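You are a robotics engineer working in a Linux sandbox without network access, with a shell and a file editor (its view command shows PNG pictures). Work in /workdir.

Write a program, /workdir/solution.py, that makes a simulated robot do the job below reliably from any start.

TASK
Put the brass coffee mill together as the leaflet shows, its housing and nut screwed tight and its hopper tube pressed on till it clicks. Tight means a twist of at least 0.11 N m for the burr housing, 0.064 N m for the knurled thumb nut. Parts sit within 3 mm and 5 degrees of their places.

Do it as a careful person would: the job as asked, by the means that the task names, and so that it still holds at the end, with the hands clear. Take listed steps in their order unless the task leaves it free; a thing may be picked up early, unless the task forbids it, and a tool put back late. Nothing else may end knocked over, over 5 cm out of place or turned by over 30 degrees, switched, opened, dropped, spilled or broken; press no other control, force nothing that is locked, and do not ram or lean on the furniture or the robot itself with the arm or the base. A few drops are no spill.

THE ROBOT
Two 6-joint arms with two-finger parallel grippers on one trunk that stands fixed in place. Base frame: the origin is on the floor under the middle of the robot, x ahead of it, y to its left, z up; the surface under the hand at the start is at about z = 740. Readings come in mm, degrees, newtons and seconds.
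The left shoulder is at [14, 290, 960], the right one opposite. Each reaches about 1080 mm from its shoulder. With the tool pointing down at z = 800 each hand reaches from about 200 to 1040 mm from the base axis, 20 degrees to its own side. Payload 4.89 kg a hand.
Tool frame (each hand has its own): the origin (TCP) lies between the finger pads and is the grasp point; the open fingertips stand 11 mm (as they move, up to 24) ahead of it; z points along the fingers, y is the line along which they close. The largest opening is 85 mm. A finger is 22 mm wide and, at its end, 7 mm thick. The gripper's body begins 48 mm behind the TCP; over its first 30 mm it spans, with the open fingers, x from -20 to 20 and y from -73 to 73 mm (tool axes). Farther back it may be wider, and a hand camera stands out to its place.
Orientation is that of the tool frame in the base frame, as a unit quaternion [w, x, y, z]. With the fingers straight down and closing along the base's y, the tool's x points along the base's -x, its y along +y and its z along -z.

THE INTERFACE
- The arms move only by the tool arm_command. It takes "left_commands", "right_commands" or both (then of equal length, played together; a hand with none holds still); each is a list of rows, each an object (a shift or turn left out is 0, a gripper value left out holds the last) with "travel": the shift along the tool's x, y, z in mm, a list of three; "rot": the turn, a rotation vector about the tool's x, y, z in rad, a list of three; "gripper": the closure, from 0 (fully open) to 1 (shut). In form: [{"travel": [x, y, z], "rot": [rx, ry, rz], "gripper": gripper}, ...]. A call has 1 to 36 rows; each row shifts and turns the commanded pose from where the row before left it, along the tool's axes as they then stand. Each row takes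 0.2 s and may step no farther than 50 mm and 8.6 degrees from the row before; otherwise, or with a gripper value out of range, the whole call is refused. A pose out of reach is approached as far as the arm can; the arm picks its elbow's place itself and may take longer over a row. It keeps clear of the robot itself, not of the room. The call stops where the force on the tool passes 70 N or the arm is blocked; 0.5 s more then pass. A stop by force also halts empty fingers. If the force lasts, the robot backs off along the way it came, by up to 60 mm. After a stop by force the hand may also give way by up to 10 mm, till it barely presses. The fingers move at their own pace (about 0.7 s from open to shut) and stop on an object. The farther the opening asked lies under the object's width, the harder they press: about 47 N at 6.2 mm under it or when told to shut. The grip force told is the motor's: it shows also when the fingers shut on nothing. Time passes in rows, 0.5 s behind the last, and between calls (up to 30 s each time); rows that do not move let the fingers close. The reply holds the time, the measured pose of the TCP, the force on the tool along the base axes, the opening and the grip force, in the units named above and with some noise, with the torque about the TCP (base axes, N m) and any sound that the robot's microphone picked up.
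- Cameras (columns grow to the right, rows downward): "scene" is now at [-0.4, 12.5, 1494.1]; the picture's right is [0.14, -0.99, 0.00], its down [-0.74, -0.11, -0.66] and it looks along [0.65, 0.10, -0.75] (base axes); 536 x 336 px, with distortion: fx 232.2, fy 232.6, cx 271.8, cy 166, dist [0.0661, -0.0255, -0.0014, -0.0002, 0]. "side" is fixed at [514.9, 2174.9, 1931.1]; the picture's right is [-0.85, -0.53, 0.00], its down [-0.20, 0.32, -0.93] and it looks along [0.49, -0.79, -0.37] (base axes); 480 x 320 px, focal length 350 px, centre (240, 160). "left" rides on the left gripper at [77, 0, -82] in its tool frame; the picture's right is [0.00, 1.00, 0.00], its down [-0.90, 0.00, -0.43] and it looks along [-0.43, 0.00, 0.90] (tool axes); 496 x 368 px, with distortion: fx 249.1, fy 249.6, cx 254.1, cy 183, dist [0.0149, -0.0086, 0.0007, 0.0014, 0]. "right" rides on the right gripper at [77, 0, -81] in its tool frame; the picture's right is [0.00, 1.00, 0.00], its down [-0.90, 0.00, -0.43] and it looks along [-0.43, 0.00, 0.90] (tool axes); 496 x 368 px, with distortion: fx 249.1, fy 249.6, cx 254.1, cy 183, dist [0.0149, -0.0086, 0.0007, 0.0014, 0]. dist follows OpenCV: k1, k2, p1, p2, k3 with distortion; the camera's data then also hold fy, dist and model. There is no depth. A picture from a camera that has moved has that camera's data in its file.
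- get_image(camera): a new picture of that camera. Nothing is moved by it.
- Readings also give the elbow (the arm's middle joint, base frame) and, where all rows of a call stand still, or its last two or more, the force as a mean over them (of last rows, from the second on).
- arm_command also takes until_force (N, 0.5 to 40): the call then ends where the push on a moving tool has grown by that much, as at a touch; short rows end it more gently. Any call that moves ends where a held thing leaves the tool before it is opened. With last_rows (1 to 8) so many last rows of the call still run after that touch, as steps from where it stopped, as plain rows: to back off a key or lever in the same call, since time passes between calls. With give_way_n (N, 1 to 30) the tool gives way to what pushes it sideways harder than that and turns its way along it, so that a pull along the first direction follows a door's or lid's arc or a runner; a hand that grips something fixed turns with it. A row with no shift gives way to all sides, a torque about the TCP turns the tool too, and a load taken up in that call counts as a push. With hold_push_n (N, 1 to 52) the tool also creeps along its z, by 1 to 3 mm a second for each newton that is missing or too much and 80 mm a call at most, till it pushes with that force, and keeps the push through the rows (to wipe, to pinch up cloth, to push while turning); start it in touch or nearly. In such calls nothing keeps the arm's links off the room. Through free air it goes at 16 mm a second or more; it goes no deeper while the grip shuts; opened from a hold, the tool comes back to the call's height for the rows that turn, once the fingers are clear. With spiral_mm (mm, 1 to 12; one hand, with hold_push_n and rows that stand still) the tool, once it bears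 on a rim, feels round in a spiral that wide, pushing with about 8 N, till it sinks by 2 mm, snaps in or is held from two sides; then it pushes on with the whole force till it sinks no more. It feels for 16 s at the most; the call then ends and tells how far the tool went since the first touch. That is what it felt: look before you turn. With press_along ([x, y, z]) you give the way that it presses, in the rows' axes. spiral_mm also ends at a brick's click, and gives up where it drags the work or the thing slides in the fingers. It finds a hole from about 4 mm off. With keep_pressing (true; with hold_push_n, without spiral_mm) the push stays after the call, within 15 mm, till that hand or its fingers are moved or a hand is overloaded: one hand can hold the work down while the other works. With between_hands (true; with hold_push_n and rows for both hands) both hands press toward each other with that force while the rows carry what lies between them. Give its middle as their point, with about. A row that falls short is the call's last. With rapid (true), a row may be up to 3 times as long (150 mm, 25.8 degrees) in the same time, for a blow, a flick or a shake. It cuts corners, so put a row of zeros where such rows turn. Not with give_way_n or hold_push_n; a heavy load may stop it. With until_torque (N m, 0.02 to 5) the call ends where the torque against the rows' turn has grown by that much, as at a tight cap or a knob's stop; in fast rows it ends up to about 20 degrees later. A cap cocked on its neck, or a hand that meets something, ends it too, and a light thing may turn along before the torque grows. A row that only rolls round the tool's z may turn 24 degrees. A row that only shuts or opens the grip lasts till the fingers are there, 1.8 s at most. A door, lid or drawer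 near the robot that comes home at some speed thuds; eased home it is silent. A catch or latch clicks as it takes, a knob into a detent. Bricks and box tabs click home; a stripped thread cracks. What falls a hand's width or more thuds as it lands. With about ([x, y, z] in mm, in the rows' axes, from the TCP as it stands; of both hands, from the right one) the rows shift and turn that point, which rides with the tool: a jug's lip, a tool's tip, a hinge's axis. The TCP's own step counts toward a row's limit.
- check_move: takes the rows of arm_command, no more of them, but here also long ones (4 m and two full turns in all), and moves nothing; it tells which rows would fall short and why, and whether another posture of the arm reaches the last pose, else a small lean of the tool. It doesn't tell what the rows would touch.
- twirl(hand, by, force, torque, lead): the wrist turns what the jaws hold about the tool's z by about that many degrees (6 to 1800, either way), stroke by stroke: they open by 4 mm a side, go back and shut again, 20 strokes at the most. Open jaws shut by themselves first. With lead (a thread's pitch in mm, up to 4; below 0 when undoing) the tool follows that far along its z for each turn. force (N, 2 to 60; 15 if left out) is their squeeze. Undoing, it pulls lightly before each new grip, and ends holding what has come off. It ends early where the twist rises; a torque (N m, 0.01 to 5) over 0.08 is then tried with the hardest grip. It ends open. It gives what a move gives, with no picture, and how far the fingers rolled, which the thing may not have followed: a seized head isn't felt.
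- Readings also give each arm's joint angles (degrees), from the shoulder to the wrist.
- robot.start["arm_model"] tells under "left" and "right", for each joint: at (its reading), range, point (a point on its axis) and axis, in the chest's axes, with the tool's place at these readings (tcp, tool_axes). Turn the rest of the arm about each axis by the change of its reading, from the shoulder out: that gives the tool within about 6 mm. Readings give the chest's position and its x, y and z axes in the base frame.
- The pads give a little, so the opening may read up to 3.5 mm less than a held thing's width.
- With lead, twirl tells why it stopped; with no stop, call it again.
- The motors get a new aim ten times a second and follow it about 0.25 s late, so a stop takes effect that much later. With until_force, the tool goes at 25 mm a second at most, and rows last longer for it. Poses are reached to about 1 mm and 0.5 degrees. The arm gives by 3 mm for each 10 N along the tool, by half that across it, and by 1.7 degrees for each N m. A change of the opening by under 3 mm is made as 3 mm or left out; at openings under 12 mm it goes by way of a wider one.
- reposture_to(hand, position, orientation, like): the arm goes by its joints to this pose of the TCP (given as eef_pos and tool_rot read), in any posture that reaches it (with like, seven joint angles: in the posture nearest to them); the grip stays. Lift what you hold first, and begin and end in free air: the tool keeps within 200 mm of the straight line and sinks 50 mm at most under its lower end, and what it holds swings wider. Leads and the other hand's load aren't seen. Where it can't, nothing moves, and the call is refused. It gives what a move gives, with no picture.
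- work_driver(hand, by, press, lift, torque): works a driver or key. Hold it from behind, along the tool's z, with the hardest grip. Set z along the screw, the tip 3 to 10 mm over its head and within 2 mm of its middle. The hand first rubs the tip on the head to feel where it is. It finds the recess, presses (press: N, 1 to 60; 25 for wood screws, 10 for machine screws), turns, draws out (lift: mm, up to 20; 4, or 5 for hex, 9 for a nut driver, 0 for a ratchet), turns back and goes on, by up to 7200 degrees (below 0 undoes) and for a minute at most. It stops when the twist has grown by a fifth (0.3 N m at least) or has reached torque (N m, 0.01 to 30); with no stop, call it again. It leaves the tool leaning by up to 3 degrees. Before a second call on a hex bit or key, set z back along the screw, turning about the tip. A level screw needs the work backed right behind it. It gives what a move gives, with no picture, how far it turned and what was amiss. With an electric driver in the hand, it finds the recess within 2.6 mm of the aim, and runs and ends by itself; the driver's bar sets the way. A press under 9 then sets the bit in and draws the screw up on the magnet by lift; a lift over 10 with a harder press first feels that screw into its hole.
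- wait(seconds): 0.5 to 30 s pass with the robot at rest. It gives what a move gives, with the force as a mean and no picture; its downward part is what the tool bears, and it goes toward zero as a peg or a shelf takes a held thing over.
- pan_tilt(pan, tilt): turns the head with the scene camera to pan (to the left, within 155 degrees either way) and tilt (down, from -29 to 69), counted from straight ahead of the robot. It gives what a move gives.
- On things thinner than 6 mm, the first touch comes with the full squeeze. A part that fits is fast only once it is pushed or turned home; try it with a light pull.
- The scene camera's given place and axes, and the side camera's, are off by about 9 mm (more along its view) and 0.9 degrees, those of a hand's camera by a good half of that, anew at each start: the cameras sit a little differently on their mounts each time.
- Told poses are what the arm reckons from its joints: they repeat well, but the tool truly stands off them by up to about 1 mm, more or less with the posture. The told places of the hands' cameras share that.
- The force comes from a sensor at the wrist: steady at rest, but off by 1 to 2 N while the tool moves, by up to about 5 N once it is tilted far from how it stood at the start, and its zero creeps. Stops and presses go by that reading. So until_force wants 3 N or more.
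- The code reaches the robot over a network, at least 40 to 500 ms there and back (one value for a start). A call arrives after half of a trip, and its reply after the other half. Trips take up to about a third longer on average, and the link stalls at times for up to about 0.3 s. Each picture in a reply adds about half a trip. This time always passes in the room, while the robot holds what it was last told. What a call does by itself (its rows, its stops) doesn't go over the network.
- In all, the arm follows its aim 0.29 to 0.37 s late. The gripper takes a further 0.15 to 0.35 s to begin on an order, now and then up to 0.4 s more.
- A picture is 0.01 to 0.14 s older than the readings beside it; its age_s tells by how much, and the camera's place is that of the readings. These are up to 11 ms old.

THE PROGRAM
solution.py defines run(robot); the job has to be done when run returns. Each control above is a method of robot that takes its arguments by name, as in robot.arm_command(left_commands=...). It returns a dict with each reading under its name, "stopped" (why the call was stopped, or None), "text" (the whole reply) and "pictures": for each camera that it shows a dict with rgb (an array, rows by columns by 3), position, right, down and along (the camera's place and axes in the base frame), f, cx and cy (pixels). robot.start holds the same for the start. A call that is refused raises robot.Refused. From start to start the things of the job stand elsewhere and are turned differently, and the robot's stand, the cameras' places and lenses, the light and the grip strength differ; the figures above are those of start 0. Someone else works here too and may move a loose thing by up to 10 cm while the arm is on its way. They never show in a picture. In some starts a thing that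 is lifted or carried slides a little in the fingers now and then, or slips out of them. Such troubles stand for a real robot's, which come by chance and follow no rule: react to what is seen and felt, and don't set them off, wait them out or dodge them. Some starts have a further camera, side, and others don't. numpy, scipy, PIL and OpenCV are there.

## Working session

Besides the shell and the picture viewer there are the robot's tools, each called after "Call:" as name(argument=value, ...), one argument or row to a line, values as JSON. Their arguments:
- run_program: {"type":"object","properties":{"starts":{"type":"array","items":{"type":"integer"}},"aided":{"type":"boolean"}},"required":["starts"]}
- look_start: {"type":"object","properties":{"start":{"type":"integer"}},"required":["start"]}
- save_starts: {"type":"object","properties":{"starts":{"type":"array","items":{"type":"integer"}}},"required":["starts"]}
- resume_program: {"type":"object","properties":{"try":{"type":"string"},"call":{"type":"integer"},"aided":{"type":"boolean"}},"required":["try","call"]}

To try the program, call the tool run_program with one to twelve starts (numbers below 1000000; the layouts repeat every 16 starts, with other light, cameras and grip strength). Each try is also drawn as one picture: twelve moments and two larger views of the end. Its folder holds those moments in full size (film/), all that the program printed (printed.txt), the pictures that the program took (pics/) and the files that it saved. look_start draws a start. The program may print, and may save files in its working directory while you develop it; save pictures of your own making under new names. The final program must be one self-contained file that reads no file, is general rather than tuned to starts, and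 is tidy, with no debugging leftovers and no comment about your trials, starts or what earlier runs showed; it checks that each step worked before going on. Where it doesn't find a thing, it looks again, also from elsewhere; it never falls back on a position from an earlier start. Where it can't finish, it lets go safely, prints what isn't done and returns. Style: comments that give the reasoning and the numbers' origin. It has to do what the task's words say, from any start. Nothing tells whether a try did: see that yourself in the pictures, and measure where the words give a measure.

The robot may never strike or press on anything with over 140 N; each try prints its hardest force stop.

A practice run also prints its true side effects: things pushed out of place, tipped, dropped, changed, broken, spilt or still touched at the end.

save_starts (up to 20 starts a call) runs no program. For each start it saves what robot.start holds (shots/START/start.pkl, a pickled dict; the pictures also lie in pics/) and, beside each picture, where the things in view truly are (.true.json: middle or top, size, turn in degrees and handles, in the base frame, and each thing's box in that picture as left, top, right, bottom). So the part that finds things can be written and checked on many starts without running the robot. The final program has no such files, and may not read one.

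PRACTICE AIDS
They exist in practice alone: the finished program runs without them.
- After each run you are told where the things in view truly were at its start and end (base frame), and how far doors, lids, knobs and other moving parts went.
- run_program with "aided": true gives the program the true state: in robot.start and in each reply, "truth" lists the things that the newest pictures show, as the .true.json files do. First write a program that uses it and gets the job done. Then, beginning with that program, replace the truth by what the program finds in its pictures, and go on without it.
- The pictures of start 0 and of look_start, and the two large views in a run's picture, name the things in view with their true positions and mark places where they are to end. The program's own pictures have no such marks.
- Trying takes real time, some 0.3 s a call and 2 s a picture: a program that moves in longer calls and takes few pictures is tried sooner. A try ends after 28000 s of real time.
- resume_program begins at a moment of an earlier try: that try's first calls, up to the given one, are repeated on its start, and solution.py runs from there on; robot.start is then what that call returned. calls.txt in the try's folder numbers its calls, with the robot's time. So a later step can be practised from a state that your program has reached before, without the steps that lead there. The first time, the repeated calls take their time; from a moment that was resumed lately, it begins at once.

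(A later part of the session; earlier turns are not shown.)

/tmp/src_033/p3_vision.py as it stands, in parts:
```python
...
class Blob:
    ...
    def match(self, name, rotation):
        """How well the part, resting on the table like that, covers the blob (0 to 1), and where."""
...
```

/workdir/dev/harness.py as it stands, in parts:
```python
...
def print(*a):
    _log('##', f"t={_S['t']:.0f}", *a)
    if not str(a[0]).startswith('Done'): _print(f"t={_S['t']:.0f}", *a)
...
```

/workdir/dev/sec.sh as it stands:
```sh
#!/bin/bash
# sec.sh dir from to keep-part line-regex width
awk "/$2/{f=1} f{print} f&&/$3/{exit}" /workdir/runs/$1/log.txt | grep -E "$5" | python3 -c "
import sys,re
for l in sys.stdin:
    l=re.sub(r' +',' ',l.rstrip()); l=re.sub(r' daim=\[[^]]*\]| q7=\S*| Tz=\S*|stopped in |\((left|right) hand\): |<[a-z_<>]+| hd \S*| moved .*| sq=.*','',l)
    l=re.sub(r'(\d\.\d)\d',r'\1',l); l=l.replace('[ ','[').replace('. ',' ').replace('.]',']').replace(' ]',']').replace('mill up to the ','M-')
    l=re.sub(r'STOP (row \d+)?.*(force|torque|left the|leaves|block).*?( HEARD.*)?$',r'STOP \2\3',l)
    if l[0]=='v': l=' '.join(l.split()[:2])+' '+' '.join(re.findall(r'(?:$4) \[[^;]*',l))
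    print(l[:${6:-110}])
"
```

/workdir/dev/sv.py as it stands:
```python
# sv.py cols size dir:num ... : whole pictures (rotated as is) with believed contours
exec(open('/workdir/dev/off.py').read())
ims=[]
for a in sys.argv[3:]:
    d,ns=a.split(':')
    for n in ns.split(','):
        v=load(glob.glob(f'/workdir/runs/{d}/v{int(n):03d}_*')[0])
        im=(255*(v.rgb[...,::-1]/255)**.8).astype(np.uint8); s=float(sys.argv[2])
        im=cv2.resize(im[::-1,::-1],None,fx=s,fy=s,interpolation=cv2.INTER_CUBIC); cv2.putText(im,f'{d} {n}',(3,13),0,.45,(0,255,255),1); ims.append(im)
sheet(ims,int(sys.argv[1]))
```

View /tmp/m.png

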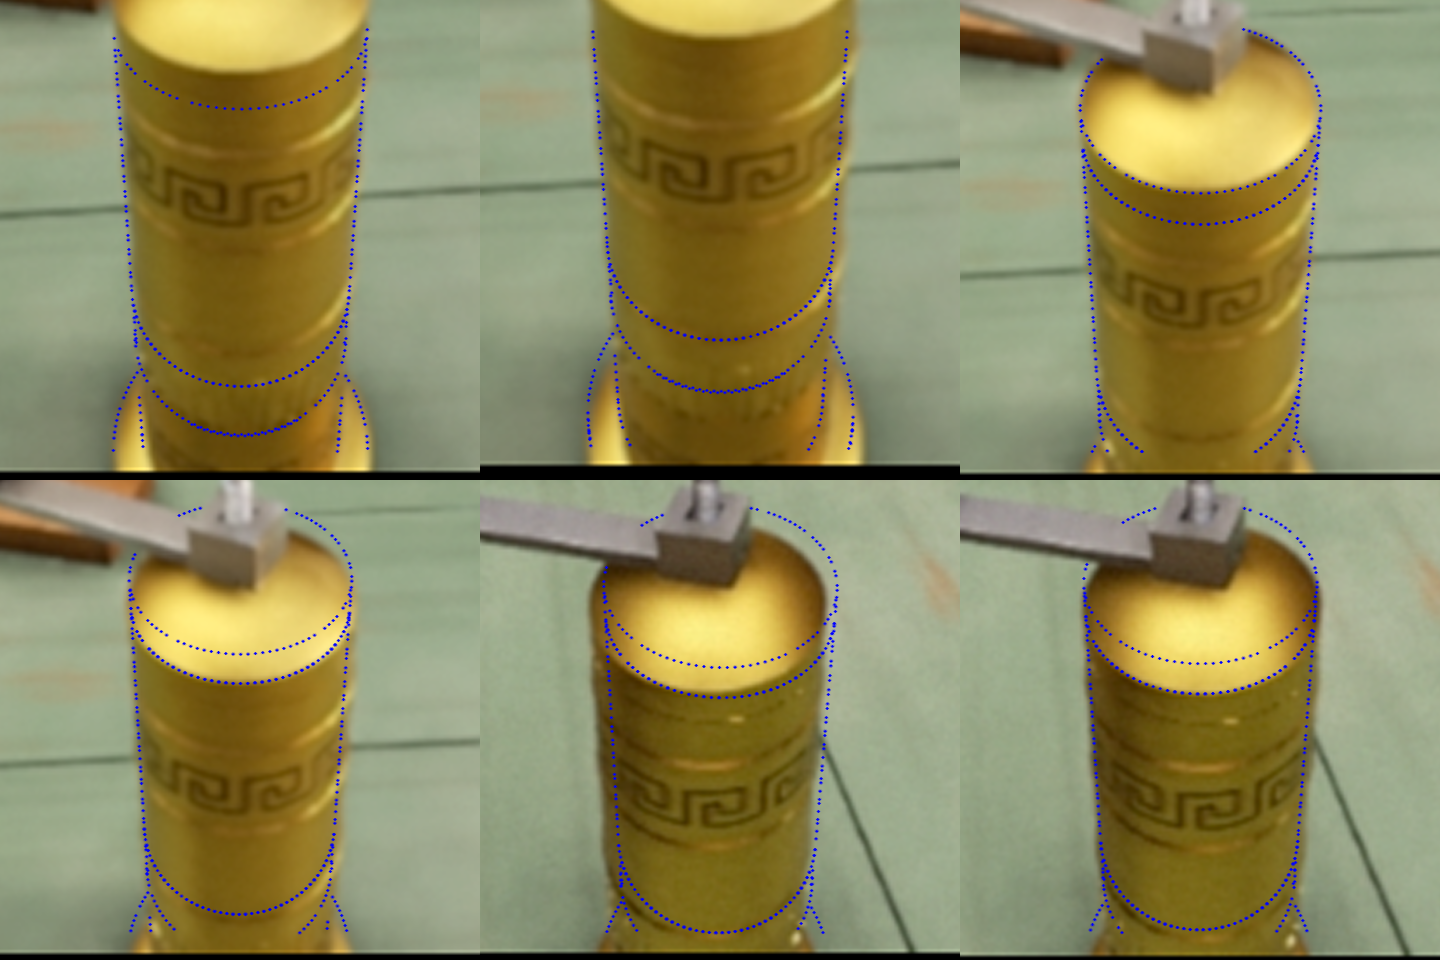

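```bash
cd /workdir && dev/sec.sh 033_start3 'Done: put the lid' 'no hand can' 'crank' '##|^v|detect|fit spot[<a-z_]* crank|STOP|jaws|HEARD' 120 | grep -v "r jaws.*429\|l jaws.*4[23][09]\.. 5"
```

```text
## t=451 Done: put the lid on
v056 reach_for crank [905, -259] z740 y-167 t0
 fit spot crank s=0.8 [939.5 -250.8 739.8] tilt [0 0]
v057 reach_for crank [905, -259] z740 y-167 t0
 fit spot crank s=0.9 [939.8 -250.9 739.7] tilt [0 0]
c224 t=471.5 r jaws n=1 p=[933.3 -255 767.7] yaw=-167.0 w=15.8 g=43.7 F=[2.2 0.8 2.2]
v058 views_of_load crank [764, -154] z890 y-60 t0
 fit spot_load crank s=0.6 [746.5 -123.3 889.8] tilt [-0.1 0.0]
c228 t=479.9 r travel n=11 p=[750.4 -129 951.6] yaw=-59.1 w=0.0 g=33.6 F=[-2.4 1.2 -2.5] STOP left the HEARD thud
c229 t=481.6 r jaws n=1 p=[750.4 -129 951.6] yaw=-59.0 w=32.0 g=0.0 F=[-2.3 1.3 -2.8]
v059 let_go crank [755, -132] z740 y-56 t90
 fit spot crank s=0.1 [681.3 -95.7 891] tilt [0 -0]
## t=482 Trying again: the crank is not where it was.
c232 t=485.0 r jaws n=1 p=[750.4 -129 951.6] yaw=-59.0 w=47.9 g=0.0 F=[-2.3 1.2 -2.8]
v060 side_views 
v061 overview crank [708, -166] z738 y36 t90
v062 overview 
 detect crank [676.1 -180.5 740.0] tilt [0 0]
v063 side_views crank [708, -166] z738 y36 t90
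v064 side_views crank [708, -166] z738 y36 t90
## t=506 Trying again: the crank did not sit right.
c244 t=509.1 r jaws n=1 p=[685.6 -194.9 863.9] yaw=60.1 w=84.8 g=0.1 F=[0.7 1.0 -0.1]
v065 reach_for crank [708, -166] z738 y36 t90
 fit spot crank s=0.4 [673.4 -180.5 740.0] tilt [0 0]
v066 reach_for crank [708, -166] z738 y36 t90
 fit spot crank s=0.3 [673.2 -180.7 740.0] tilt [0 0]
## t=525 Trying again: the crank is not where it was.
c251 t=527.1 l jaws n=1 p=[668.2 -183.8 767.1] yaw=-145.8 w=59.7 g=0.1 F=[-1.4 -1.9 0.3]
c253 t=529.2 r jaws n=1 p=[430.1 -560 1061.9] yaw=0.2 w=84.8 g=0.1 F=[0.5 -0.0 0.4]
v067 overview 
v068 overview 
 detect crank [674.4 -181.1 740.0] tilt [0 0]
v069 side_views crank [708, -166] z738 y36 t90
v070 side_views crank [708, -166] z738 y36 t90
 detect crank [671.6 -172.8 749.4] tilt [74 51.2]
v071 reach_for crank [708, -166] z738 y36 t90
 fit spot crank s=0.5 [670.6 -172.2 749.0] tilt [73.0 52.6]
v072 reach_for crank [708, -166] z738 y36 t90
 fit spot crank s=0.5 [670.1 -172.1 748.7] tilt [72.2 53.6]
c270 t=569.2 r jaws n=1 p=[740.4 -151.7 767.1] yaw=-233.2 w=18.8 g=43.9 F=[-2.5 1.6 -2.5]
c272 t=573.0 r travel n=33 p=[740.6 -151.7 974] yaw=-233.4 w=0.0 g=31.9 F=[-3 1.4 -2.6] STOP left the HEARD thud
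## t=573 Trying again: the crank is not in the fingers.
c274 t=575.6 r jaws n=1 p=[740.7 -151.7 973.5] yaw=-233.2 w=15.8 g=0.0 F=[-2.8 1.5 -3.0]
v073 overview 
v074 overview 
 detect crank [858.8 -271.9 749.4] tilt [74.9 -49.8]
v075 side_views crank [820, -266] z738 y146 t90
v076 side_views crank [820, -266] z738 y146 t90
v077 reach_for crank [820, -266] z738 y146 t90
 fit spot crank s=0.5 [858.7 -270.7 749.3] tilt [75.8 -48.3]
v078 reach_for crank [820, -266] z738 y146 t89
 fit spot crank s=0.4 [857.4 -270.7 749.5] tilt [76.7 -46.9]
c289 t=601.6 r jaws n=1 p=[788.8 -253.5 769.8] yaw=58.7 w=18.8 g=43.7 F=[0.7 1.2 0.4]
c293 t=616.2 r put_down n=17 p=[650.5 34.4 765.9] yaw=-198.7 w=18.8 g=44.1 F=[3.5 1.5 2.5] STOP force
c294 t=617.6 r jaws n=1 p=[650.5 34.4 765.9] yaw=-198.7 w=35.3 g=0.1 F=[3.4 1.6 2.5]
v079 put_down crank [683, 58] z740 y-111 t0
 fit spot crank s=0.7 [695.3 91.1 739.3] tilt [0.0 -0.1]
v080 reach_for crank [683, 58] z740 y-111 t0
 fit spot crank s=0.8 [696.6 92.1 739.5] tilt [0.0 -0.1]
v081 reach_for crank [683, 58] z740 y-111 t0
 fit spot crank s=0.7 [696.7 92.3 739.8] tilt [0.0 -0.1]
c303 t=638.8 l jaws n=1 p=[699.9 98.9 767.3] yaw=69.6 w=15.8 g=44.0 F=[1.4 1 -0.1]
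c304 t=640.2 l take n=3 p=[699.8 99 792.9] yaw=69.4 w=0.0 g=35.9 F=[1.4 1.3 -0.5] STOP left the
## t=640 Trying again: the crank is not in the fingers.
c305 t=641.7 l jaws n=1 p=[699.8 98.9 792.7] yaw=69.4 w=15.8 g=0.1 F=[1.4 1.2 -0.5]
c306 t=643.1 r jaws n=1 p=[431 -560.7 1059.6] yaw=0.5 w=51.2 g=0.1 F=[0.0 -0.1 0.4]
v082 overview crank [685, 59] z740 y-110 t0
v083 overview crank [685, 59] z740 y-110 t0
 detect crank [697.3 92 740.0] tilt [0 0]
v084 side_views crank [685, 59] z740 y-110 t0
v085 side_views crank [685, 59] z740 y-110 t0
 detect crank [1259.1 -486.5 749.5] tilt [-73.1 -52.4]
## t=660 Trying again: no hand can take the crank where it lies.
```

```bash
cd /workdir && dev/sec.sh 033_start9 'Done: put the ring' 'nowhere' 'tube' '.' 120 | head -24; python3 dev/sv.py 3 1 033_start9:$(ls runs/033_start9 | grep overview | tail -40 | head -3 | cut -c2-4 | tr '\n' ',' | sed 's/,$//')
```

```text
## t=474 Done: put the ring burr in
c207 t=480.2 l travel n=24 p=[669.8 411.2 838.2] yaw=81.7 w=79.6 g=0.2 F=[0.9 -1 0.7]
v059 reach_for tube [671, 406] z740 y81 t90
 fit spot tube s=0.5 [664.9 369.3 765.2] tilt [-88.9 13.4]
c209 t=482.0 l reach_for n=1 p=[670.1 413.2 838] yaw=81.7 w=79.6 g=0.1 F=[1.4 -0.9 0.5]
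c210 t=485.6 l reach_for n=13 p=[670.4 413.3 774.3] yaw=81.7 w=79.6 g=0.0 F=[1.5 -0.8 0.7]
v060 reach_for tube [671, 406] z740 y81 t90
 fit spot tube s=0.5 [664.7 369.4 765.0] tilt [-88.9 13.7]
c212 t=487.3 l reach_for n=1 p=[670.4 413.5 774.5] yaw=81.7 w=79.6 g=0.0 F=[1.1 -1.1 1]
c213 t=489.7 l jaws n=1 p=[670.3 413.8 773.6] yaw=81.5 w=50.8 g=51.7 F=[1.0 -1.0 0.9]
c214 t=491.3 l take n=3 p=[670.3 413.6 798.6] yaw=81.5 w=50.8 g=51.3 F=[1.2 -1.3 -1.3]
c215 t=497.7 l travel n=31 p=[755.3 -31.9 855.1] yaw=-52.9 w=40.4 g=0.1 F=[0.9 -0.4 1.3] STOP left the
## t=498 Trying again: the tube is not in the fingers.
c216 t=499.5 l jaws n=1 p=[755.4 -31.9 855] yaw=-53.0 w=56.4 g=0.0 F=[1.4 -0.3 0.6]
c217 t=501.0 r jaws n=1 p=[429.3 -559.8 1059.7] yaw=-0.1 w=57.2 g=0.1 F=[-0.3 0.2 0.2]
c218 t=505.6 l travel n=18 p=[713.6 -64 1040.1] yaw=-0.0 w=85.2 g=0.0 F=[0.3 0.8 1.1]
v061 overview 
c220 t=508.5 l travel n=7 p=[673 16.1 1039.5] yaw=-0.0 w=85.2 g=0.0 F=[0.2 0.9 0.9]
v062 overview tube [683, 74] z737 y51 t90
c222 t=514.2 l travel n=16 p=[510.3 489.8 1039.5] yaw=19.8 w=85.2 g=0.0 F=[0.3 1.3 0.4]
v063 overview 
c224 t=518.7 l travel n=15 p=[710.6 489.8 1040.1] yaw=-60.2 w=85.2 g=0.0 F=[0.6 1.3 0.5]
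v064 overview 
c226 t=523.2 l travel n=15 p=[690.2 159.6 1040.1] yaw=20.0 w=85.2 g=0.1 F=[0.6 0.7 0.6]
```

View /tmp/m.png

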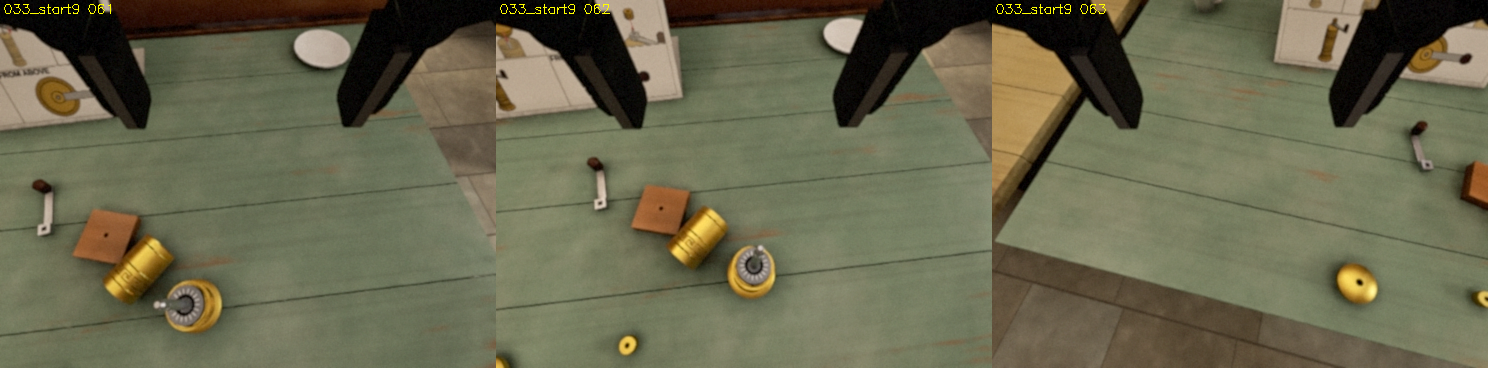

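```bash
cd /workdir && dev/sec.sh 033_start6 'Done: put the crank' 'does not come' 'nut|crank' '##|^v|sits|feed|STOP|HEARD|screw|spin|fit spot[<a-z_]* (nut|mill)' 130 | awk 'NR<34 || /STOP|##/ || NR%6==0'; echo; dev/sec.sh 033_start6 'does not come' 'Stopped' 'nut|crank' '##|^v|sits|STOP|HEARD|travel|centre_crank' 130 | head -50
```

```text
## t=661 Done: put the crank on
v073 reach_for nut [948, 56] z740 y142 t0
 fit spot nut s=0.9 [947.0 56.8 739.8] tilt [0 0]
v074 reach_for nut [948, 56] z740 y142 t0
 fit spot nut s=0.9 [947.3 56.5 739.7] tilt [0 0]
v075 views_of_load crank [658, -42] z885 y103 t6 nut [713, -16] z907 y86 t1
 fit spot M-lid s=0.6 [666.4 -77.9 739.7] tilt [0 0]
 fit spot_load nut s=0.8 [713.0 -15.6 906.3] tilt [0.1 0.4]
 fit spot_spindle ? s=0.4 [666.1 -79.8 779] tilt [-0.3 -0]
v076 bring crank [658, -42] z885 y103 t6 nut [667, -79] z932 y86 t1
 fit spot_load nut s=0.8 [667.4 -77.8 931.6] tilt [0.1 0.4]
 fit spot_spindle ? s=0.5 [667.6 -76.6 779] tilt [0.4 -0.1]
c296 t=692.7 l feed n=4 p=[672.2 -72.4 950.2] yaw=60.3 w=19.6 g=50.1 F=[-0.1 -0.6 -0.2]
c297 t=693.8 l centre n=1 p=[671.3 -72.4 950.2] yaw=60.3 w=19.6 g=50.1 F=[0.2 -0.6 -0.5]
c298 t=695.0 l centre n=1 p=[671.2 -72.4 950.2] yaw=60.3 w=19.6 g=50.0 F=[0.5 -0.6 -0.4]
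c299 t=696.2 l centre n=1 p=[671.2 -72.4 950.2] yaw=60.4 w=19.6 g=49.8 F=[0.4 -0.9 -0.3]
c300 t=698.3 l feed n=6 p=[671.4 -72.5 940] yaw=60.3 w=19.6 g=49.1 F=[1 -0.9 0.1]
v077 let_go crank [658, -43] z885 y105 t6 nut [667, -78] z911 y89 t0
 fit spot nut s=0.8 [666.9 -77.3 911.4] tilt [-0 -0]
 fit spot_spindle ? s=0.8 [665.7 -78 779] tilt [-0.1 0.3]
v078 side_views crank [658, -43] z885 y105 t6 nut [667, -78] z911 y89 t0
 fit spot M-lid s=0.4 [673.1 -76.4 740.1] tilt [0 0]
 sits nut True lift -4.5 s=0.6 min 0.0
v079 reach_for crank [658, -43] z885 y105 t6 nut [667, -78] z911 y89 t0
 fit spot nut s=0.8 [669.2 -76.6 906.9] tilt [0 0]
v080 reach_for crank [658, -43] z885 y105 t6 nut [667, -78] z911 y89 t0
 fit spot nut s=0.7 [670.3 -76.3 906.9] tilt [0 0]
c315 t=735.2 l spin n=8 p=[671.2 -76.7 936.8] yaw=-229.4 w=47.6 g=0.0 F=[0.2 0.2 -0.4]
c316 t=737.7 l jaws n=1 p=[671.5 -76.7 937] yaw=-229.5 w=19.2 g=18.3 F=[-0.5 -0.6 -0.3]
c317 t=739.3 l bear n=3 p=[671.3 -77.2 936.8] yaw=-229.5 w=19.2 g=18.2 F=[-1.0 -1.2 2.9]
c318 t=740.9 l bear n=3 p=[671.1 -76.9 936.7] yaw=-229.5 w=19.2 g=18.6 F=[-0.7 -1.4 4.9]
c319 t=745.0 l spin n=16 p=[670.8 -77 934.9] yaw=-164.4 w=19.2 g=18.0 F=[-1.9 0.1 3]
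c322 t=754.5 l spin n=18 p=[670.6 -77 936.2] yaw=-229.3 w=35.6 g=0.0 F=[0.4 0.1 -0.5]
c325 t=759.8 l bear n=3 p=[670.3 -77.4 935.9] yaw=-229.4 w=19.2 g=17.7 F=[-1.3 -1.3 4.4]
c335 t=789.0 l jaws n=1 p=[670.3 -77 936.7] yaw=-229.5 w=19.6 g=19.1 F=[-0.4 -0.3 -0.5]
c345 t=819.6 l jaws n=1 p=[670.6 -77.2 938.1] yaw=-229.6 w=19.6 g=18.5 F=[0.3 0.1 -0.6]
c355 t=849.8 l jaws n=1 p=[670.7 -77.3 939.8] yaw=-229.5 w=19.6 g=18.4 F=[0.2 -0.1 -0.6]
c363 t=873.5 l spin n=16 p=[670.6 -77.3 942.8] yaw=-164.3 w=16.8 g=0.4 F=[-0.5 -0.1 1.2]
c373 t=900.5 l spin n=16 p=[670.7 -77.3 943.2] yaw=-164.5 w=16.8 g=0.0 F=[0.3 0.2 -1]
## t=918 Trying again: the nut does not come tight.

## t=918 Trying again: the nut does not come tight.
c384 t=928.6 l travel n=29 p=[430.9 559.6 1062.3] yaw=0.2 w=50.8 g=0.0 F=[0.2 0.0 -0.6]
c385 t=933.5 r travel n=19 p=[430 -559.8 1060.8] yaw=0.2 w=16.0 g=0.1 F=[-0.6 -0.4 0.7]
c386 t=938.0 r travel n=17 p=[653.3 -110.2 1015.7] yaw=60.0 w=16.0 g=0.0 F=[-1.2 0.2 0.1]
v081 side_views crank [661, -111] z888 y-104 t4 nut [669, -76] z905 y-53 t1
 sits nut True lift -6.5 s=0.6 min 0.0
c388 t=943.9 r travel n=20 p=[429.7 -559.6 1060.7] yaw=0.0 w=16.0 g=0.0 F=[-0.3 -0.4 0.3]
c389 t=949.4 l travel n=22 p=[599.5 -100.5 963.4] yaw=19.3 w=0.0 g=37.5 F=[0.1 -0.3 -0.2]
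c391 t=957.1 r travel n=19 p=[669.5 -74.7 964.7] yaw=60.0 w=46.8 g=0.1 F=[-0.6 0.1 1.3]
v082 reach_for crank [661, -111] z888 y-104 t4 nut [669, -76] z905 y-53 t1
v083 reach_for crank [661, -111] z888 y-104 t4 nut [669, -76] z905 y-53 t1
c399 t=971.6 r spin n=16 p=[670.1 -76.2 932.2] yaw=48.7 w=19.6 g=17.9 F=[0 0.6 0.8] STOP torque
c401 t=975.5 r spin n=13 p=[670.4 -76.5 932.2] yaw=39.0 w=19.6 g=17.0 F=[0.2 -0.3 1.2] STOP torque
c403 t=978.8 r jaws n=1 p=[670.5 -76.5 932.2] yaw=39.2 w=20.0 g=18.2 F=[0.1 -0.3 0.7]
c404 t=980.2 l centre_crank n=2 p=[599.6 -100.1 963.5] yaw=19.3 w=0.0 g=37.8 F=[-0.2 -0.1 -1]
c405 t=982.3 l centre_crank n=2 p=[606.6 -112.8 963.8] yaw=30.4 w=45.2 g=0.0 F=[-0.3 0.9 -0.3]
c406 t=985.1 l centre_crank n=9 p=[605.6 -113 919.1] yaw=30.4 w=45.2 g=0.2 F=[0.1 0.8 0]
c407 t=986.9 l jaws n=1 p=[605.6 -113.2 918.4] yaw=30.4 w=20.0 g=0.0 F=[-0.0 0.3 -0.1]
c408 t=988.7 l jaws n=1 p=[605.6 -113.2 918.4] yaw=30.4 w=45.2 g=0.1 F=[-0.0 0.3 -0.1]
c410 t=995.9 r travel n=22 p=[429.7 -559.9 1059.5] yaw=0.0 w=35.1 g=0.1 F=[-0.4 -0.7 0.7]
c411 t=1002.2 l travel n=26 p=[429.3 559.2 1065.1] yaw=0.1 w=45.2 g=0.0 F=[-0.3 0.3 -0.5]
## t=1002 Trying again: the left arm was stopped on its way.
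c415 t=1008.9 l travel n=5 p=[429.2 559 1065.3] yaw=0.1 w=61.2 g=0.1 F=[0.2 0.3 -0.6]
## t=1009 Trying again: the left arm was stopped on its way.
c419 t=1015.5 l travel n=5 p=[429.6 559.2 1064.6] yaw=0.1 w=77.1 g=0.1 F=[-0.2 0.5 -0.2]
c420 t=1017.5 r travel n=5 p=[429.7 -559.9 1059.5] yaw=0.0 w=67.2 g=0.0 F=[-0.2 -0.4 0.8]
c421 t=1022.0 r travel n=17 p=[650.2 -109.6 1015.7] yaw=60.2 w=67.2 g=0.0 F=[-0.9 -0.3 0.7]
v084 side_views crank [638, -95] z888 y-148 t3 nut [669, -76] z905 y-165 t1
 sits nut True lift -6.0 s=0.6 min 0.0
c423 t=1027.9 r travel n=20 p=[429.9 -560.2 1059.4] yaw=0.1 w=67.2 g=0.0 F=[-0.7 -0.4 0.3]
c424 t=1033.8 l travel n=24 p=[708.7 -9.1 962.5] yaw=-119.8 w=0.0 g=37.1 F=[0.6 -1.3 -0.3]
c426 t=1041.5 r travel n=19 p=[669.6 -75.3 965.4] yaw=59.9 w=47.2 g=0.0 F=[-0.2 -0.5 1.2]
v085 reach_for crank [638, -95] z888 y-148 t3 nut [669, -76] z905 y-165 t1
v086 reach_for crank [638, -95] z888 y-148 t3 nut [669, -76] z905 y-165 t1
c434 t=1056.4 r spin n=16 p=[668.8 -76.2 931.8] yaw=7.5 w=20.0 g=19.5 F=[0.6 0.7 1.1] STOP torque
c444 t=1075.9 r spin n=16 p=[669.2 -75.8 932.3] yaw=-208.2 w=20.0 g=18.7 F=[-0.1 -0.2 0.9] STOP torque
c452 t=1091.4 r spin n=16 p=[669.7 -75.6 934] yaw=-207.5 w=19.6 g=18.4 F=[1.4 -1.2 0.6] STOP torque
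c457 t=1102.4 r spin n=16 p=[669.6 -75.6 934] yaw=-206.3 w=20.0 g=18.9 F=[0.7 -1.4 1] STOP torque
c462 t=1113.5 r spin n=16 p=[669.3 -75.5 934.1] yaw=-210.3 w=20.0 g=18.6 F=[1 -1.2 1.3] STOP torque
c463 t=1116.0 r spin n=13 p=[668.9 -75.1 934.2] yaw=-220.6 w=20.0 g=18.7 F=[-0.1 -0.6 0.6] STOP torque
c465 t=1120.0 r jaws n=1 p=[668.8 -75.1 934.2] yaw=-221.0 w=20.0 g=18.5 F=[-0.5 -0.5 0.7]
c466 t=1121.4 l centre_crank n=2 p=[711.6 -9.6 965.8] yaw=-119.6 w=0.0 g=37.0 F=[0.4 -1.6 -1.1]
c467 t=1122.8 l centre_crank n=2 p=[698 -4 965.4] yaw=-108.5 w=44.8 g=0.1 F=[0.4 -1.8 -0.7]
c468 t=1125.6 l centre_crank n=9 p=[698.5 -3.9 920.9] yaw=-108.6 w=44.8 g=0.1 F=[0.2 -1.6 0.1]
c469 t=1127.5 l jaws n=1 p=[698.5 -3.9 920.8] yaw=-108.6 w=19.6 g=0.0 F=[0.1 -1.7 0.0]
c470 t=1129.1 l jaws n=1 p=[698.5 -3.9 920.8] yaw=-108.6 w=44.8 g=0.1 F=[0.1 -1.7 0.0]
c472 t=1137.2 r travel n=27 p=[428.1 -558.8 1060.5] yaw=-0.3 w=35.1 g=0.1 F=[-0.4 -0.2 0.7]
c473 t=1143.6 l travel n=26 p=[432.8 558.8 1065] yaw=0.3 w=44.8 g=0.0 F=[0.1 -0.0 -0.8]
## t=1144 Trying again: the left arm was stopped on its way.
c477 t=1150.3 l travel n=5 p=[432.7 558.6 1065] yaw=0.3 w=60.8 g=0.1 F=[0.2 -0.1 -0.6]
```

```bash
cd /workdir && grep -E "^c3(1[4-9]|2[0-9]|3[0-9]) " runs/033_start6/log.txt | awk '{$2="";print}' | sed 's/ g=.*F=/ F=/;s/  */ /g' | cut -c1-150; for s in 4 10 30 12; do echo "== $s"; awk '/Done: put the crank/{f=1} f' runs/033_start$s/log.txt | grep -E " spin" | sed 's/  */ /g' | awk '{printf "%s ", $0 "\n"}' | grep -o "p=\[[^]]*\] daim=\[[^]]*\]\|STOP" | sed 's/p=\[ *[^ ]* *[^ ]* *//;s/daim=\[ *[^ ]* *[^ ]* *//' | tr -d ']' | tr '\n' '|'; echo; done
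```

```text
c314 l reach_for<fit_nut n=1 p=[671.2 -76.8 936.4] daim=[-0.9 0.5 -1.1] yaw=15.1 q7=-44 w=47.6 F=[ 0.2 0.5 -0.3] Tz=0.03
c315 l spin<screw n=8 p=[671.2 -76.7 936.8] daim=[-0.9 0.4 -1.5] yaw=-229.4 q7=-160 w=47.6 F=[ 0.22 0.21 -0.41] Tz=-0.01
c316 l jaws<screw n=1 p=[671.5 -76.7 937. ] daim=[-1.2 0.4 -1.7] yaw=-229.5 q7=-160 w=19.2 F=[-0.5 -0.66 -0.35] Tz=0.01
c317 l bear<screw n=3 p=[671.3 -77.2 936.8] daim=[-1.1 0.8 -3.6] yaw=-229.5 q7=-160 w=19.2 F=[-1.09 -1.29 2.93] Tz=0.01
c318 l bear<screw n=3 p=[671.1 -76.9 936.7] daim=[-1.2 0.3 -4.2] yaw=-229.5 q7=-160 w=19.2 F=[-0.79 -1.45 4.95] Tz=0.01
c319 l spin<screw n=16 p=[670.8 -77. 934.9] daim=[-0.9 0.4 -3.2] yaw=-164.4 q7=135 w=19.2 F=[-1.9 0.1 3. ] Tz=0.03
c320 l ease<release n=1 p=[671.4 -76.6 936.1] daim=[-1.5 -0. -1.2] yaw=-164.4 q7=135 w=19.2 F=[-0.9 -0.3 -0.7] Tz=0.01
c321 l jaws<release n=1 p=[671. -76.8 936.2] daim=[-1.1 0.2 -1.3] yaw=-164.4 q7=135 w=35.6 F=[ 0.02 0.19 -1.32] Tz=0.01
c322 l spin<screw n=18 p=[670.6 -77. 936.2] daim=[-0.7 0.4 -1.3] yaw=-229.3 q7=-160 w=35.6 F=[ 0.41 0.17 -0.5 ] Tz=0.01
c323 l jaws<screw n=1 p=[670.9 -76.9 936.4] daim=[-1. 0.3 -1.5] yaw=-229.3 q7=-160 w=19.6 F=[-0.52 -0.49 -0.43] Tz=0.03
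c324 l bear<screw n=3 p=[670.6 -77.5 936.2] daim=[-0.8 0.7 -3.4] yaw=-229.3 q7=-160 w=19.6 F=[-1.1 -1.05 2.71] Tz=0.02
c325 l bear<screw n=3 p=[670.3 -77.4 935.9] daim=[-0.7 0.4 -3.9] yaw=-229.4 q7=-160 w=19.2 F=[-1.32 -1.39 4.49] Tz=0.03
c326 l spin<screw n=16 p=[670.7 -77.1 934.3] daim=[-1.1 0.1 -3.1] yaw=-164.0 q7=135 w=19.2 F=[-0.6 0.3 2.9] Tz=0.03
c327 l ease<release n=1 p=[670.9 -77.1 936.1] daim=[-1.3 0.1 -1.8] yaw=-164.0 q7=135 w=19.2 F=[ 0.2 0.4 -0.8] Tz=0.03
c328 l jaws<release n=1 p=[670.9 -77.2 936. ] daim=[-1.3 0.2 -1.7] yaw=-164.0 q7=135 w=35.6 F=[ 0.07 0.47 -1.01] Tz=0.02
c329 l spin<screw n=18 p=[670.7 -77.3 936. ] daim=[-1.1 0.3 -1.7] yaw=-229.4 q7=-160 w=35.6 F=[ 0.35 0.3 -0.68] Tz=0.03
c330 l jaws<screw n=1 p=[670.3 -77. 935.9] daim=[-0.7 0. -1.6] yaw=-229.4 q7=-160 w=19.6 F=[-0.33 -0.57 -0.48] Tz=0.04
c331 l spin<screw n=16 p=[670.9 -77. 935.1] daim=[-1.3 0. -1.6] yaw=-164.6 q7=135 w=19.2 F=[ 0.8 -0.2 -0.5] Tz=0.01
c332 l ease<release n=1 p=[671. -77.2 936.3] daim=[-1.4 0.2 -1.2] yaw=-164.4 q7=135 w=19.2 F=[ 0.6 0. -0.7] Tz=0.0
c333 l jaws<release n=1 p=[671. -77.2 936.5] daim=[-1.4 0.2 -1.4] yaw=-164.4 q7=135 w=35.6 F=[ 0.32 0.25 -1.24] Tz=-0.01
c334 l spin<screw n=18 p=[670.7 -77.3 936.7] daim=[-1.1 0.3 -1.6] yaw=-229.4 q7=-160 w=35.6 F=[ 0.24 0.24 -0.58] Tz=0.01
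c335 l jaws<screw n=1 p=[670.3 -77. 936.7] daim=[-0.7 0. -1.6] yaw=-229.5 q7=-160 w=19.6 F=[-0.43 -0.33 -0.51] Tz=0.03
c336 l spin<screw n=16 p=[670.7 -77. 936. ] daim=[-1.1 0. -1.7] yaw=-164.4 q7=135 w=19.2 F=[-0.3 1.3 -0.1] Tz=0.03
c337 l ease<release n=1 p=[670.7 -77.3 938.4] daim=[-1.1 0.3 -2.4] yaw=-164.3 q7=135 w=19.2 F=[-0.1 1.8 -0.8] Tz=0.02
c338 l jaws<release n=1 p=[670.8 -77.1 937.3] daim=[-1.2 0.1 -1.3] yaw=-164.3 q7=135 w=35.6 F=[ 0.59 0.66 -1.16] Tz=0.01
c339 l spin<screw n=18 p=[670.6 -77.3 937.3] daim=[-1. 0.3 -1.3] yaw=-229.4 q7=-160 w=35.6 F=[ 0.47 0.14 -0.66] Tz=0.01
== 4
934.5 -0.1|932.7 -1.1|933.4 -0. |931.6 -1.1|933.3 0.1|932.8 -0.2|933.1 0.3|932.7 -0.1|933.3 0.1|932.9 -0.3|933.1 0.3|932.7 -0.1|933.6 -0.2|932.9 -0.3|933.3 0.1|932.9 -0.3|933.4 -0. |933.2 0.|STOP|933.2 0.|STOP|
== 10
939.5 0.3|938.7 -1.9|938.9 -0.2|938.  -2.2|938.3 -0.3|937.6 -0.4|937.4 -0.2|936.6 -0.2|936.2 0.2|935.6 -0. |935.9 -0.3|935.2 -0.4|934.7 0.1|934.1 -0.1|934.3 -0.3|933.9 0.|STOP|933.9 0.|STOP|
== 30
939.8 0. |938.4 -1.5|938.4 0. |937.  -1.5|937.2 -0.2|936.5 -0.3|936.3 -0.1|935.5 -0.1|935.5 -0.1|934.9 -0.3|934.7 -0.1|933.9 -0.1|933.6 0.2|933.  0. |933.  0. |932.7 0.|STOP|932.6 0.|STOP|
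== 12
939.8 -0.1|938.5 -1.7|938.4 0.1|937.2 -1.5|937.2 0. |936.7 -0.3|936.3 0.1|935.9 -0.3|935.6 0. |935.1 -0.3|934.8 0. |933.9 0.1|933.8 0.2|933.3 -0.1|933.2 0. |932.8 0.|STOP|932.7 0.|STOP|
```

```bash
cd /workdir && grep -ho "HEARD.*" runs/03[1-3]*/log.txt | sort | uniq -c; for s in 2 4 5 6 8 10 12 30; do echo "== $s"; grep -E " spin<" runs/033_start$s/log.txt | grep -E "STOP|n=13" | sed -E 's/.*n=([0-9]+).*q7=(-?[0-9]+) w=([0-9]+).* Tz=(-?[0-9.]+) *(STOP)?.*/n\1 q\2 w\3 \4\5/' | tr '\n' '|'; echo; grep -h "^final \(crank\|spindle\|nut\|lid\)" runs/033_start$s/log.txt | tr '\n' ' '; echo; done; dev/sec.sh 033_start8 'Done: put the lid' 'does not go' 'crank|spindle' '^v|spot_load|spot_spindle|STOP|inhand' 140 | head -22
```

```text
     20 HEARD snap
      7 HEARD thud
      1 HEARD thud, thud
== 2
n16 q-30 w44 -0.02STOP|n13 q-30 w44 -0.05STOP|n16 q5 w20 -0.01STOP|n13 q23 w20 0.06STOP|
final spindle [556.0, 28.0, 847.0] -172.0 1 final lid [555.0, 28.0, 881.0] -43.0 0 final crank [519.0, 23.0, 907.0] -173.0 4 final nut [555.0, 28.0, 912.0] 111.0 1 
== 4
n16 q-35 w44 -0.04STOP|n13 q-34 w44 -0.06STOP|n16 q-47 w19 -0.03STOP|n13 q-39 w19 0.06STOP|
final spindle [626.0, 22.0, 847.0] 111.0 1 final lid [626.0, 22.0, 881.0] -74.0 0 final crank [591.0, 9.0, 907.0] -159.0 4 final nut [625.0, 22.0, 912.0] 1.0 1 
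== 5
n16 q-28 w44 -0.05STOP|n13 q-28 w44 -0.02STOP|n16 q57 w19 -0.02STOP|n13 q68 w19 0.05STOP|
final lid [622.0, -145.0, 881.0] -79.0 0 final crank [586.0, -142.0, 907.0] 175.0 3 final nut [621.0, -145.0, 912.0] 18.0 1 
== 6
n16 q-39 w44 -0.04STOP|n13 q-39 w44 0.02STOP|n16 q-30 w19 -0.01STOP|n13 q-21 w19 0.04STOP|n16 q11 w20 0.0STOP|n13 q36 w19 0.04|n16 q-133 w20 0.01STOP|n13 q-109 w19 0.02|n16 q-134 w19 0.0STOP|n13 q-109 w19 -0.01|n16 q-135 w20 0.0STOP|n13 q-110 w19 -0.02|n16 q-131 w20 -0.02STOP|n13 q-121 w20 0.04STOP|
final spindle [669.0, -75.0, 847.0] -111.0 1 final lid [669.0, -75.0, 881.0] 40.0 0 final crank [682.0, -41.0, 907.0] 69.0 4 final nut [669.0, -74.0, 912.0] 53.0 1 
== 8
n16 q-31 w45 -0.05STOP|n13 q-30 w45 0.0STOP|n16 q42 w20 -0.01STOP|n13 q60 w20 0.05STOP|
final spindle [626.0, 140.0, 847.0] -154.0 1 final lid [626.0, 140.0, 881.0] 153.0 0 final crank [593.0, 124.0, 907.0] -154.0 3 final nut [626.0, 140.0, 912.0] 17.0 1 
== 10
n16 q-34 w44 -0.02STOP|n13 q-37 w44 -0.07STOP|n16 q74 w19 0.03STOP|n13 q83 w19 0.08STOP|
final spindle [568.0, 41.0, 847.0] -161.0 1 final lid [569.0, 40.0, 881.0] -27.0 0 final crank [534.0, 28.0, 907.0] -161.0 3 final nut [568.0, 40.0, 912.0] 98.0 1 
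== 12
n16 q-31 w44 -0.02STOP|n13 q-30 w44 -0.04STOP|n16 q92 w19 -0.02STOP|n13 q97 w19 0.02STOP|
final lid [650.0, 42.0, 881.0] -9.0 0 final crank [620.0, 20.0, 907.0] -144.0 3 final nut [649.0, 42.0, 912.0] 8.0 1 
== 30
n16 q-32 w34 -0.03STOP|n13 q-32 w34 -0.05STOP|n16 q48 w19 -0.02STOP|n13 q64 w19 0.05STOP|
final spindle [726.0, -2.0, 847.0] -123.0 1 final lid [726.0, -2.0, 881.0] 60.0 0 final crank [706.0, -32.0, 907.0] -123.0 4 final nut [726.0, -2.0, 912.0] 109.0 1 
v048 reach_for crank [732, -210] z740 y-124 t0
v049 reach_for crank [732, -210] z740 y-124 t0
v050 views_of_load spindle [626, 139] z779 y-91 t0 crank [672, 41] z885 y-92 t5
 inhand crank [0.1 -0.7 -3.2] tilt 5
 fit spot_load crank s=0.7 [673.7 76.5 891.2] tilt [-0.0 0.0]
 fit spot_spindle ? s=0.6 [626.1 139.9 779] tilt [0.3 -0.0]
v051 bring spindle [626, 139] z779 y-91 t0 crank [625, 103] z913 y-91 t9
 inhand crank [0.1 -0.7 -4.8] tilt 9
 fit spot_load crank s=0.7 [625.8 138.5 924.9] tilt [0.1 -0.3]
 fit spot_spindle ? s=0.0 [624.3 138.1 779] tilt [0.1 0.1]
c214 t=473.8 r feed n=10 p=[625.3 131.8 931.8] yaw=-91.4 w=16.0 g=42.6 F=[-1.1 0.9 0.4] STOP force
c220 t=481.2 r feed n=10 p=[625.8 131.5 931.2] yaw=-85.8 w=16.0 g=42.5 F=[-1.3 0.3 0.4] STOP force
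c226 t=489.0 r feed n=10 p=[625 132.7 931.2] yaw=-96.1 w=16.0 g=43.4 F=[-0.7 0.9 1.2] STOP force
c231 t=495.5 r feed n=10 p=[626.6 132.1 932.1] yaw=-81.0 w=16.0 g=42.6 F=[-0.7 0.1 1.2] STOP force
c237 t=503.2 r feed n=10 p=[624.1 131.4 931.9] yaw=-101.1 w=16.0 g=43.2 F=[-1 1 1.1] STOP force
c241 t=509.1 r feed n=10 p=[627.3 132.6 931.9] yaw=-76.0 w=16.0 g=42.7 F=[-0.5 0.7 1.3] STOP force
c247 t=517.0 r feed n=10 p=[623.9 132.8 931.9] yaw=-105.9 w=16.0 g=42.6 F=[-0.6 0.9 0.9] STOP force
c252 t=524.0 r feed n=10 p=[627.8 132.1 932.7] yaw=-70.9 w=16.0 g=43.0 F=[-0.5 1.2 0.8] STOP force
c258 t=532.3 r feed n=10 p=[623.3 133.2 932.3] yaw=-111.3 w=16.0 g=43.0 F=[-1.1 1.4 1] STOP force
c263 t=539.7 r feed n=10 p=[628.2 132.3 932.5] yaw=-66.0 w=16.0 g=43.3 F=[-0.5 0.3 1.4] STOP force
c269 t=548.2 r feed n=10 p=[622.9 132.7 932.6] yaw=-116.0 w=16.0 g=42.9 F=[-0.6 1.1 0.8] STOP force
c275 t=556.8 r feed n=10 p=[629.4 133.3 933] yaw=-61.0 w=16.0 g=42.9 F=[-0.3 0.2 0.8] STOP force
```

```bash
cd /workdir && cat > dev/falls.py <<'E'
import glob,re,sys
for g in sys.argv[1:]:
  for f in sorted(glob.glob(f'/workdir/runs/{g}/log.txt')):
    L=open(f).read().split('\n')
    for i,l in enumerate(L):
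        m=re.match(r'## t=(\d+) Trying again: the (\w+) is not (in|where)',l)
        if m:
            n=m[2]; z=[re.search(r'p=\[(.*?)\]',x)[1].split()[2] for x in L[max(0,i-8):i] if 'left the' in x or 'leaves' in x]
            tr=None; ds=[]
            for x in L[i+1:]:
                if 'reach_for' in x: break
                t=re.search(n+r' \[[^;]*? t\d+',x)
                if x.startswith('v') and t: tr=t[0]
                if x.startswith('   detect '+n): ds.append(re.sub(r'\.\d*','',x.split(n)[1]))
            print(re.sub(' +',' ',f"{f.split('/')[-2]} {m[1]} {m[3]} z={z} {tr or n} {ds[-1:]}"))
E
python3 dev/falls.py '03[123]*' | awk '!s[$1 $5 $6 $7]++' | cut -c1-140
```

```text
031_start1 261 in z=['980.1'] tube [' [521 323 765] tilt [65 62] hd 133']
031_start12 247 where z=[] tube [' [837 148 764] tilt [-59 67] hd 41']
031_start2 76 where z=[] cup [299, 159] z0 y8 t0 []
031_start2 227 in z=['1039.8'] housing [639, 485] z733 y124 t135 []
031_start4 69 in z=['802.4'] cup []
031_start5 61 where z=[] housing [631, 163] z740 y113 t0 [' [630 162 740] tilt [0 0] hd -0']
031_start9 544 in z=['822.1'] lid [515, 316] z740 y-145 t0 [' [515 315 740] tilt [0 0] hd 0']
032_start0 245 in z=['802.7'] ring [611, 145] z740 y-89 t0 [' [609 145 739] tilt [-0 -0] hd 0']
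032_start10 330 where z=[] tube []
032_start13 204 where z=[] ring [506, -31] z740 y-105 t0 [' [506 -30 739] tilt [-0 -0] hd 0']
032_start30 80 where z=[] housing [746, 252] z740 y-79 t0 [' [744 253 740] tilt [0 0] hd -0']
032_start30 672 in z=['794.1'] crank [' [ 902 -246 740 ] tilt [0 0] hd 65']
032_start4 408 where z=[] spindle [613, -51] z732 y4 t82 []
032_start7 362 where z=[] lid [535, 160] z740 y90 t0 [' [534 159 739] tilt [0 0] hd -0']
033_start10 420 in z=['820.6'] lid [829, 213] z740 y168 t0 [' [827 212 739] tilt [0 0] hd -0']
033_start12 241 where z=[] ring [556, -255] z740 y-135 t0 [' [ 555 -256 739] tilt [-0 0] hd -0']
033_start15 72 in z=['847.6'] cup [797, 173] z740 y-160 t0 [' [797 173 739] tilt [0 0] hd -0']
033_start15 94 where z=[] cup [745, 139] z740 y-161 t0 [' [745 139 739] tilt [0 0] hd 0']
033_start15 376 in z=['823.1'] tube [627, 271] z732 y-70 t90 [' [592 256 765 ] tilt [-34 83] hd 22']
033_start2 106 in z=['828.6'] housing [673, 183] z740 y141 t0 [' [672 183 739] tilt [-0 0] hd -0']
033_start2 145 in z=['826.4'] housing [667, 186] z740 y151 t0 [' [667 186 739] tilt [-0 -0] hd 0']
033_start2 1118 in z=['974.3'] crank [633, -306] z738 y-163 t90 [' [ 665 -285 749] tilt [87 21] hd -165']
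033_start3 74 where z=[] housing [777, -7] z740 y140 t0 [' [777 -7 740] tilt [-0 -0] hd 0']
033_start3 482 where z=['951.6'] crank [708, -166] z738 y36 t90 [' [ 676 -180 740] tilt [0 0] hd 34']
033_start3 573 in z=['974.'] crank [820, -266] z738 y146 t90 [' [ 858 -271 749] tilt [ 74 -49] hd 146']
033_start3 640 in z=['792.9'] crank [685, 59] z740 y-110 t0 [' [1259 -486 749] tilt [-73 -52] hd 35']
033_start30 72 in z=['808.2'] cup [724, -1] z740 y101 t0 [' [724 0 740] tilt [0 0] hd -0']
033_start4 280 in z=['971.8'] ring [527, -144] z740 y170 t0 [' [ 527 -144 739] tilt [0 0] hd -0']
033_start4 581 in z=['793.1'] nut [692, -132] z740 y-125 t0 [' [ 690 -133 739] tilt [0 0] hd 0']
033_start6 494 in z=['792.'] lid [755, 216] z740 y136 t0 [' [755 215 739] tilt [0 0] hd -0']
033_start6 593 in z=['795.'] crank [726, -110] z740 y92 t0 [' [ 729 -143 739] tilt [0 0] hd 94']
033_start9 74 in z=['845.1'] cup [637, 219] z740 y113 t0 [' [636 219 739] tilt [0 0] hd 0']
033_start9 139 in z=['851.7'] housing [624, 534] z740 y-92 t0 [' [623 534 739] tilt [-0 0] hd -0']
033_start9 498 in z=['855.1'] tube [683, 74] z737 y51 t90 []
```

```bash
cd /workdir && grep -E "screw|bear" runs/033_start30/log.txt | head -14 | sed 's/  */ /g;s/daim=[^]]*\]//' | cut -c1-150;  dev/sec.sh 033_start2 'does not come tight' 'mill up to the lid is not' 'nut' '^v|fit' 130; grep -c . /dev/null; grep -E " spin<" runs/033_start2/log.txt | sed -n '8,32p' | grep -o "p=\[[^]]*\]" | awk '{printf "%s ",$NF}'
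```

```text
c64 t=135.6 l spin<screw n=11 p=[725.6 -0.8 830.5]  yaw=-222.3 q7=-160 w=72.9 g=0.0 F=[-0.02 0.38 -0.24] Tz=-0.01 
c65 t=137.8 l jaws<screw n=1 p=[725.6 -0.9 830.6]  yaw=-222.3 q7=-160 w=44.9 g=36.1 F=[ 0.02 0.35 -0.15] Tz=-0.01 
c66 t=139.3 l bear<screw n=3 p=[725.6 -0.9 830.6]  yaw=-222.3 q7=-160 w=44.9 g=36.1 F=[-2.28 1.92 9.09] Tz=-0.01 
c67 t=140.7 l bear<screw n=3 p=[725.6 -0.9 830.6]  yaw=-222.3 q7=-160 w=44.9 g=35.9 F=[-2.85 2.23 11.26] Tz=-0.02 
c68 t=142.1 l bear<screw n=3 p=[725.5 -0.8 830.6]  yaw=-222.3 q7=-160 w=44.9 g=36.3 F=[ 1.38 -0.68 10.86] Tz=-0.01 
c69 t=146.1 l spin<screw n=16 p=[726.7 0.1 829.3]  yaw=-157.3 q7=135 w=44.4 g=35.5 F=[ 2.8 1.4 12. ] Tz=0.02 
c72 t=153.8 l spin<screw n=18 p=[725.3 -0.9 833.6]  yaw=-222.5 q7=-160 w=60.7 g=0.1 F=[-0.24 0.43 -0.51] Tz=0.0 
c73 t=155.2 l jaws<screw n=1 p=[725.3 -0.9 833.6]  yaw=-222.6 q7=-160 w=36.8 g=0.0 F=[-0.28 0.44 -0.52] Tz=-0.01 
c74 t=156.8 l bear<screw n=4 p=[725.4 -0.9 833.1]  yaw=-222.6 q7=-160 w=37.5 g=2.8 F=[-4.09 2.87 16.16] Tz=-0.01 
c75 t=158.2 l bear<screw n=3 p=[725.3 -0.9 833.1]  yaw=-222.6 q7=-160 w=38.0 g=3.7 F=[-1.56 0.6 19.88] Tz=-0.01 
c76 t=162.2 l spin<screw n=16 p=[725.2 -0.7 831.9]  yaw=-157.2 q7=135 w=35.2 g=3.5 F=[-2.2 0.6 20.3] Tz=0.03 
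c79 t=169.2 l spin<screw n=18 p=[724.1 -0.2 831.9]  yaw=-222.5 q7=-160 w=61.6 g=0.0 F=[-0.19 0.5 -0.4 ] Tz=-0.01 
c80 t=170.7 l jaws<screw n=1 p=[724.1 -0.3 831.9]  yaw=-222.5 q7=-160 w=37.5 g=0.1 F=[-0.2 0.6 -0.49] Tz=-0.01 
c81 t=172.9 l bear<screw n=4 p=[724.7 -0.2 831.3]  yaw=-222.5 q7=-160 w=39.1 g=3.1 F=[-4.06 3.3 16.8 ] Tz=-0.01 
v154 side_views nut [557, 31] z907 y138 t1
 fit spot M-lid s=0.3 [558.4 31.3 740.0] tilt [0 0]
0
940.8] 939.6] ] 939.9] 941.2] 940.7] ] 941.3] 942.6] 942.1] 943.5] 944.2] 945.7] ] ] 945.2] 946.6] 945.7] 947.2] 946.5] 947.8] 946.7] ] 947.6] 933.6] 
```

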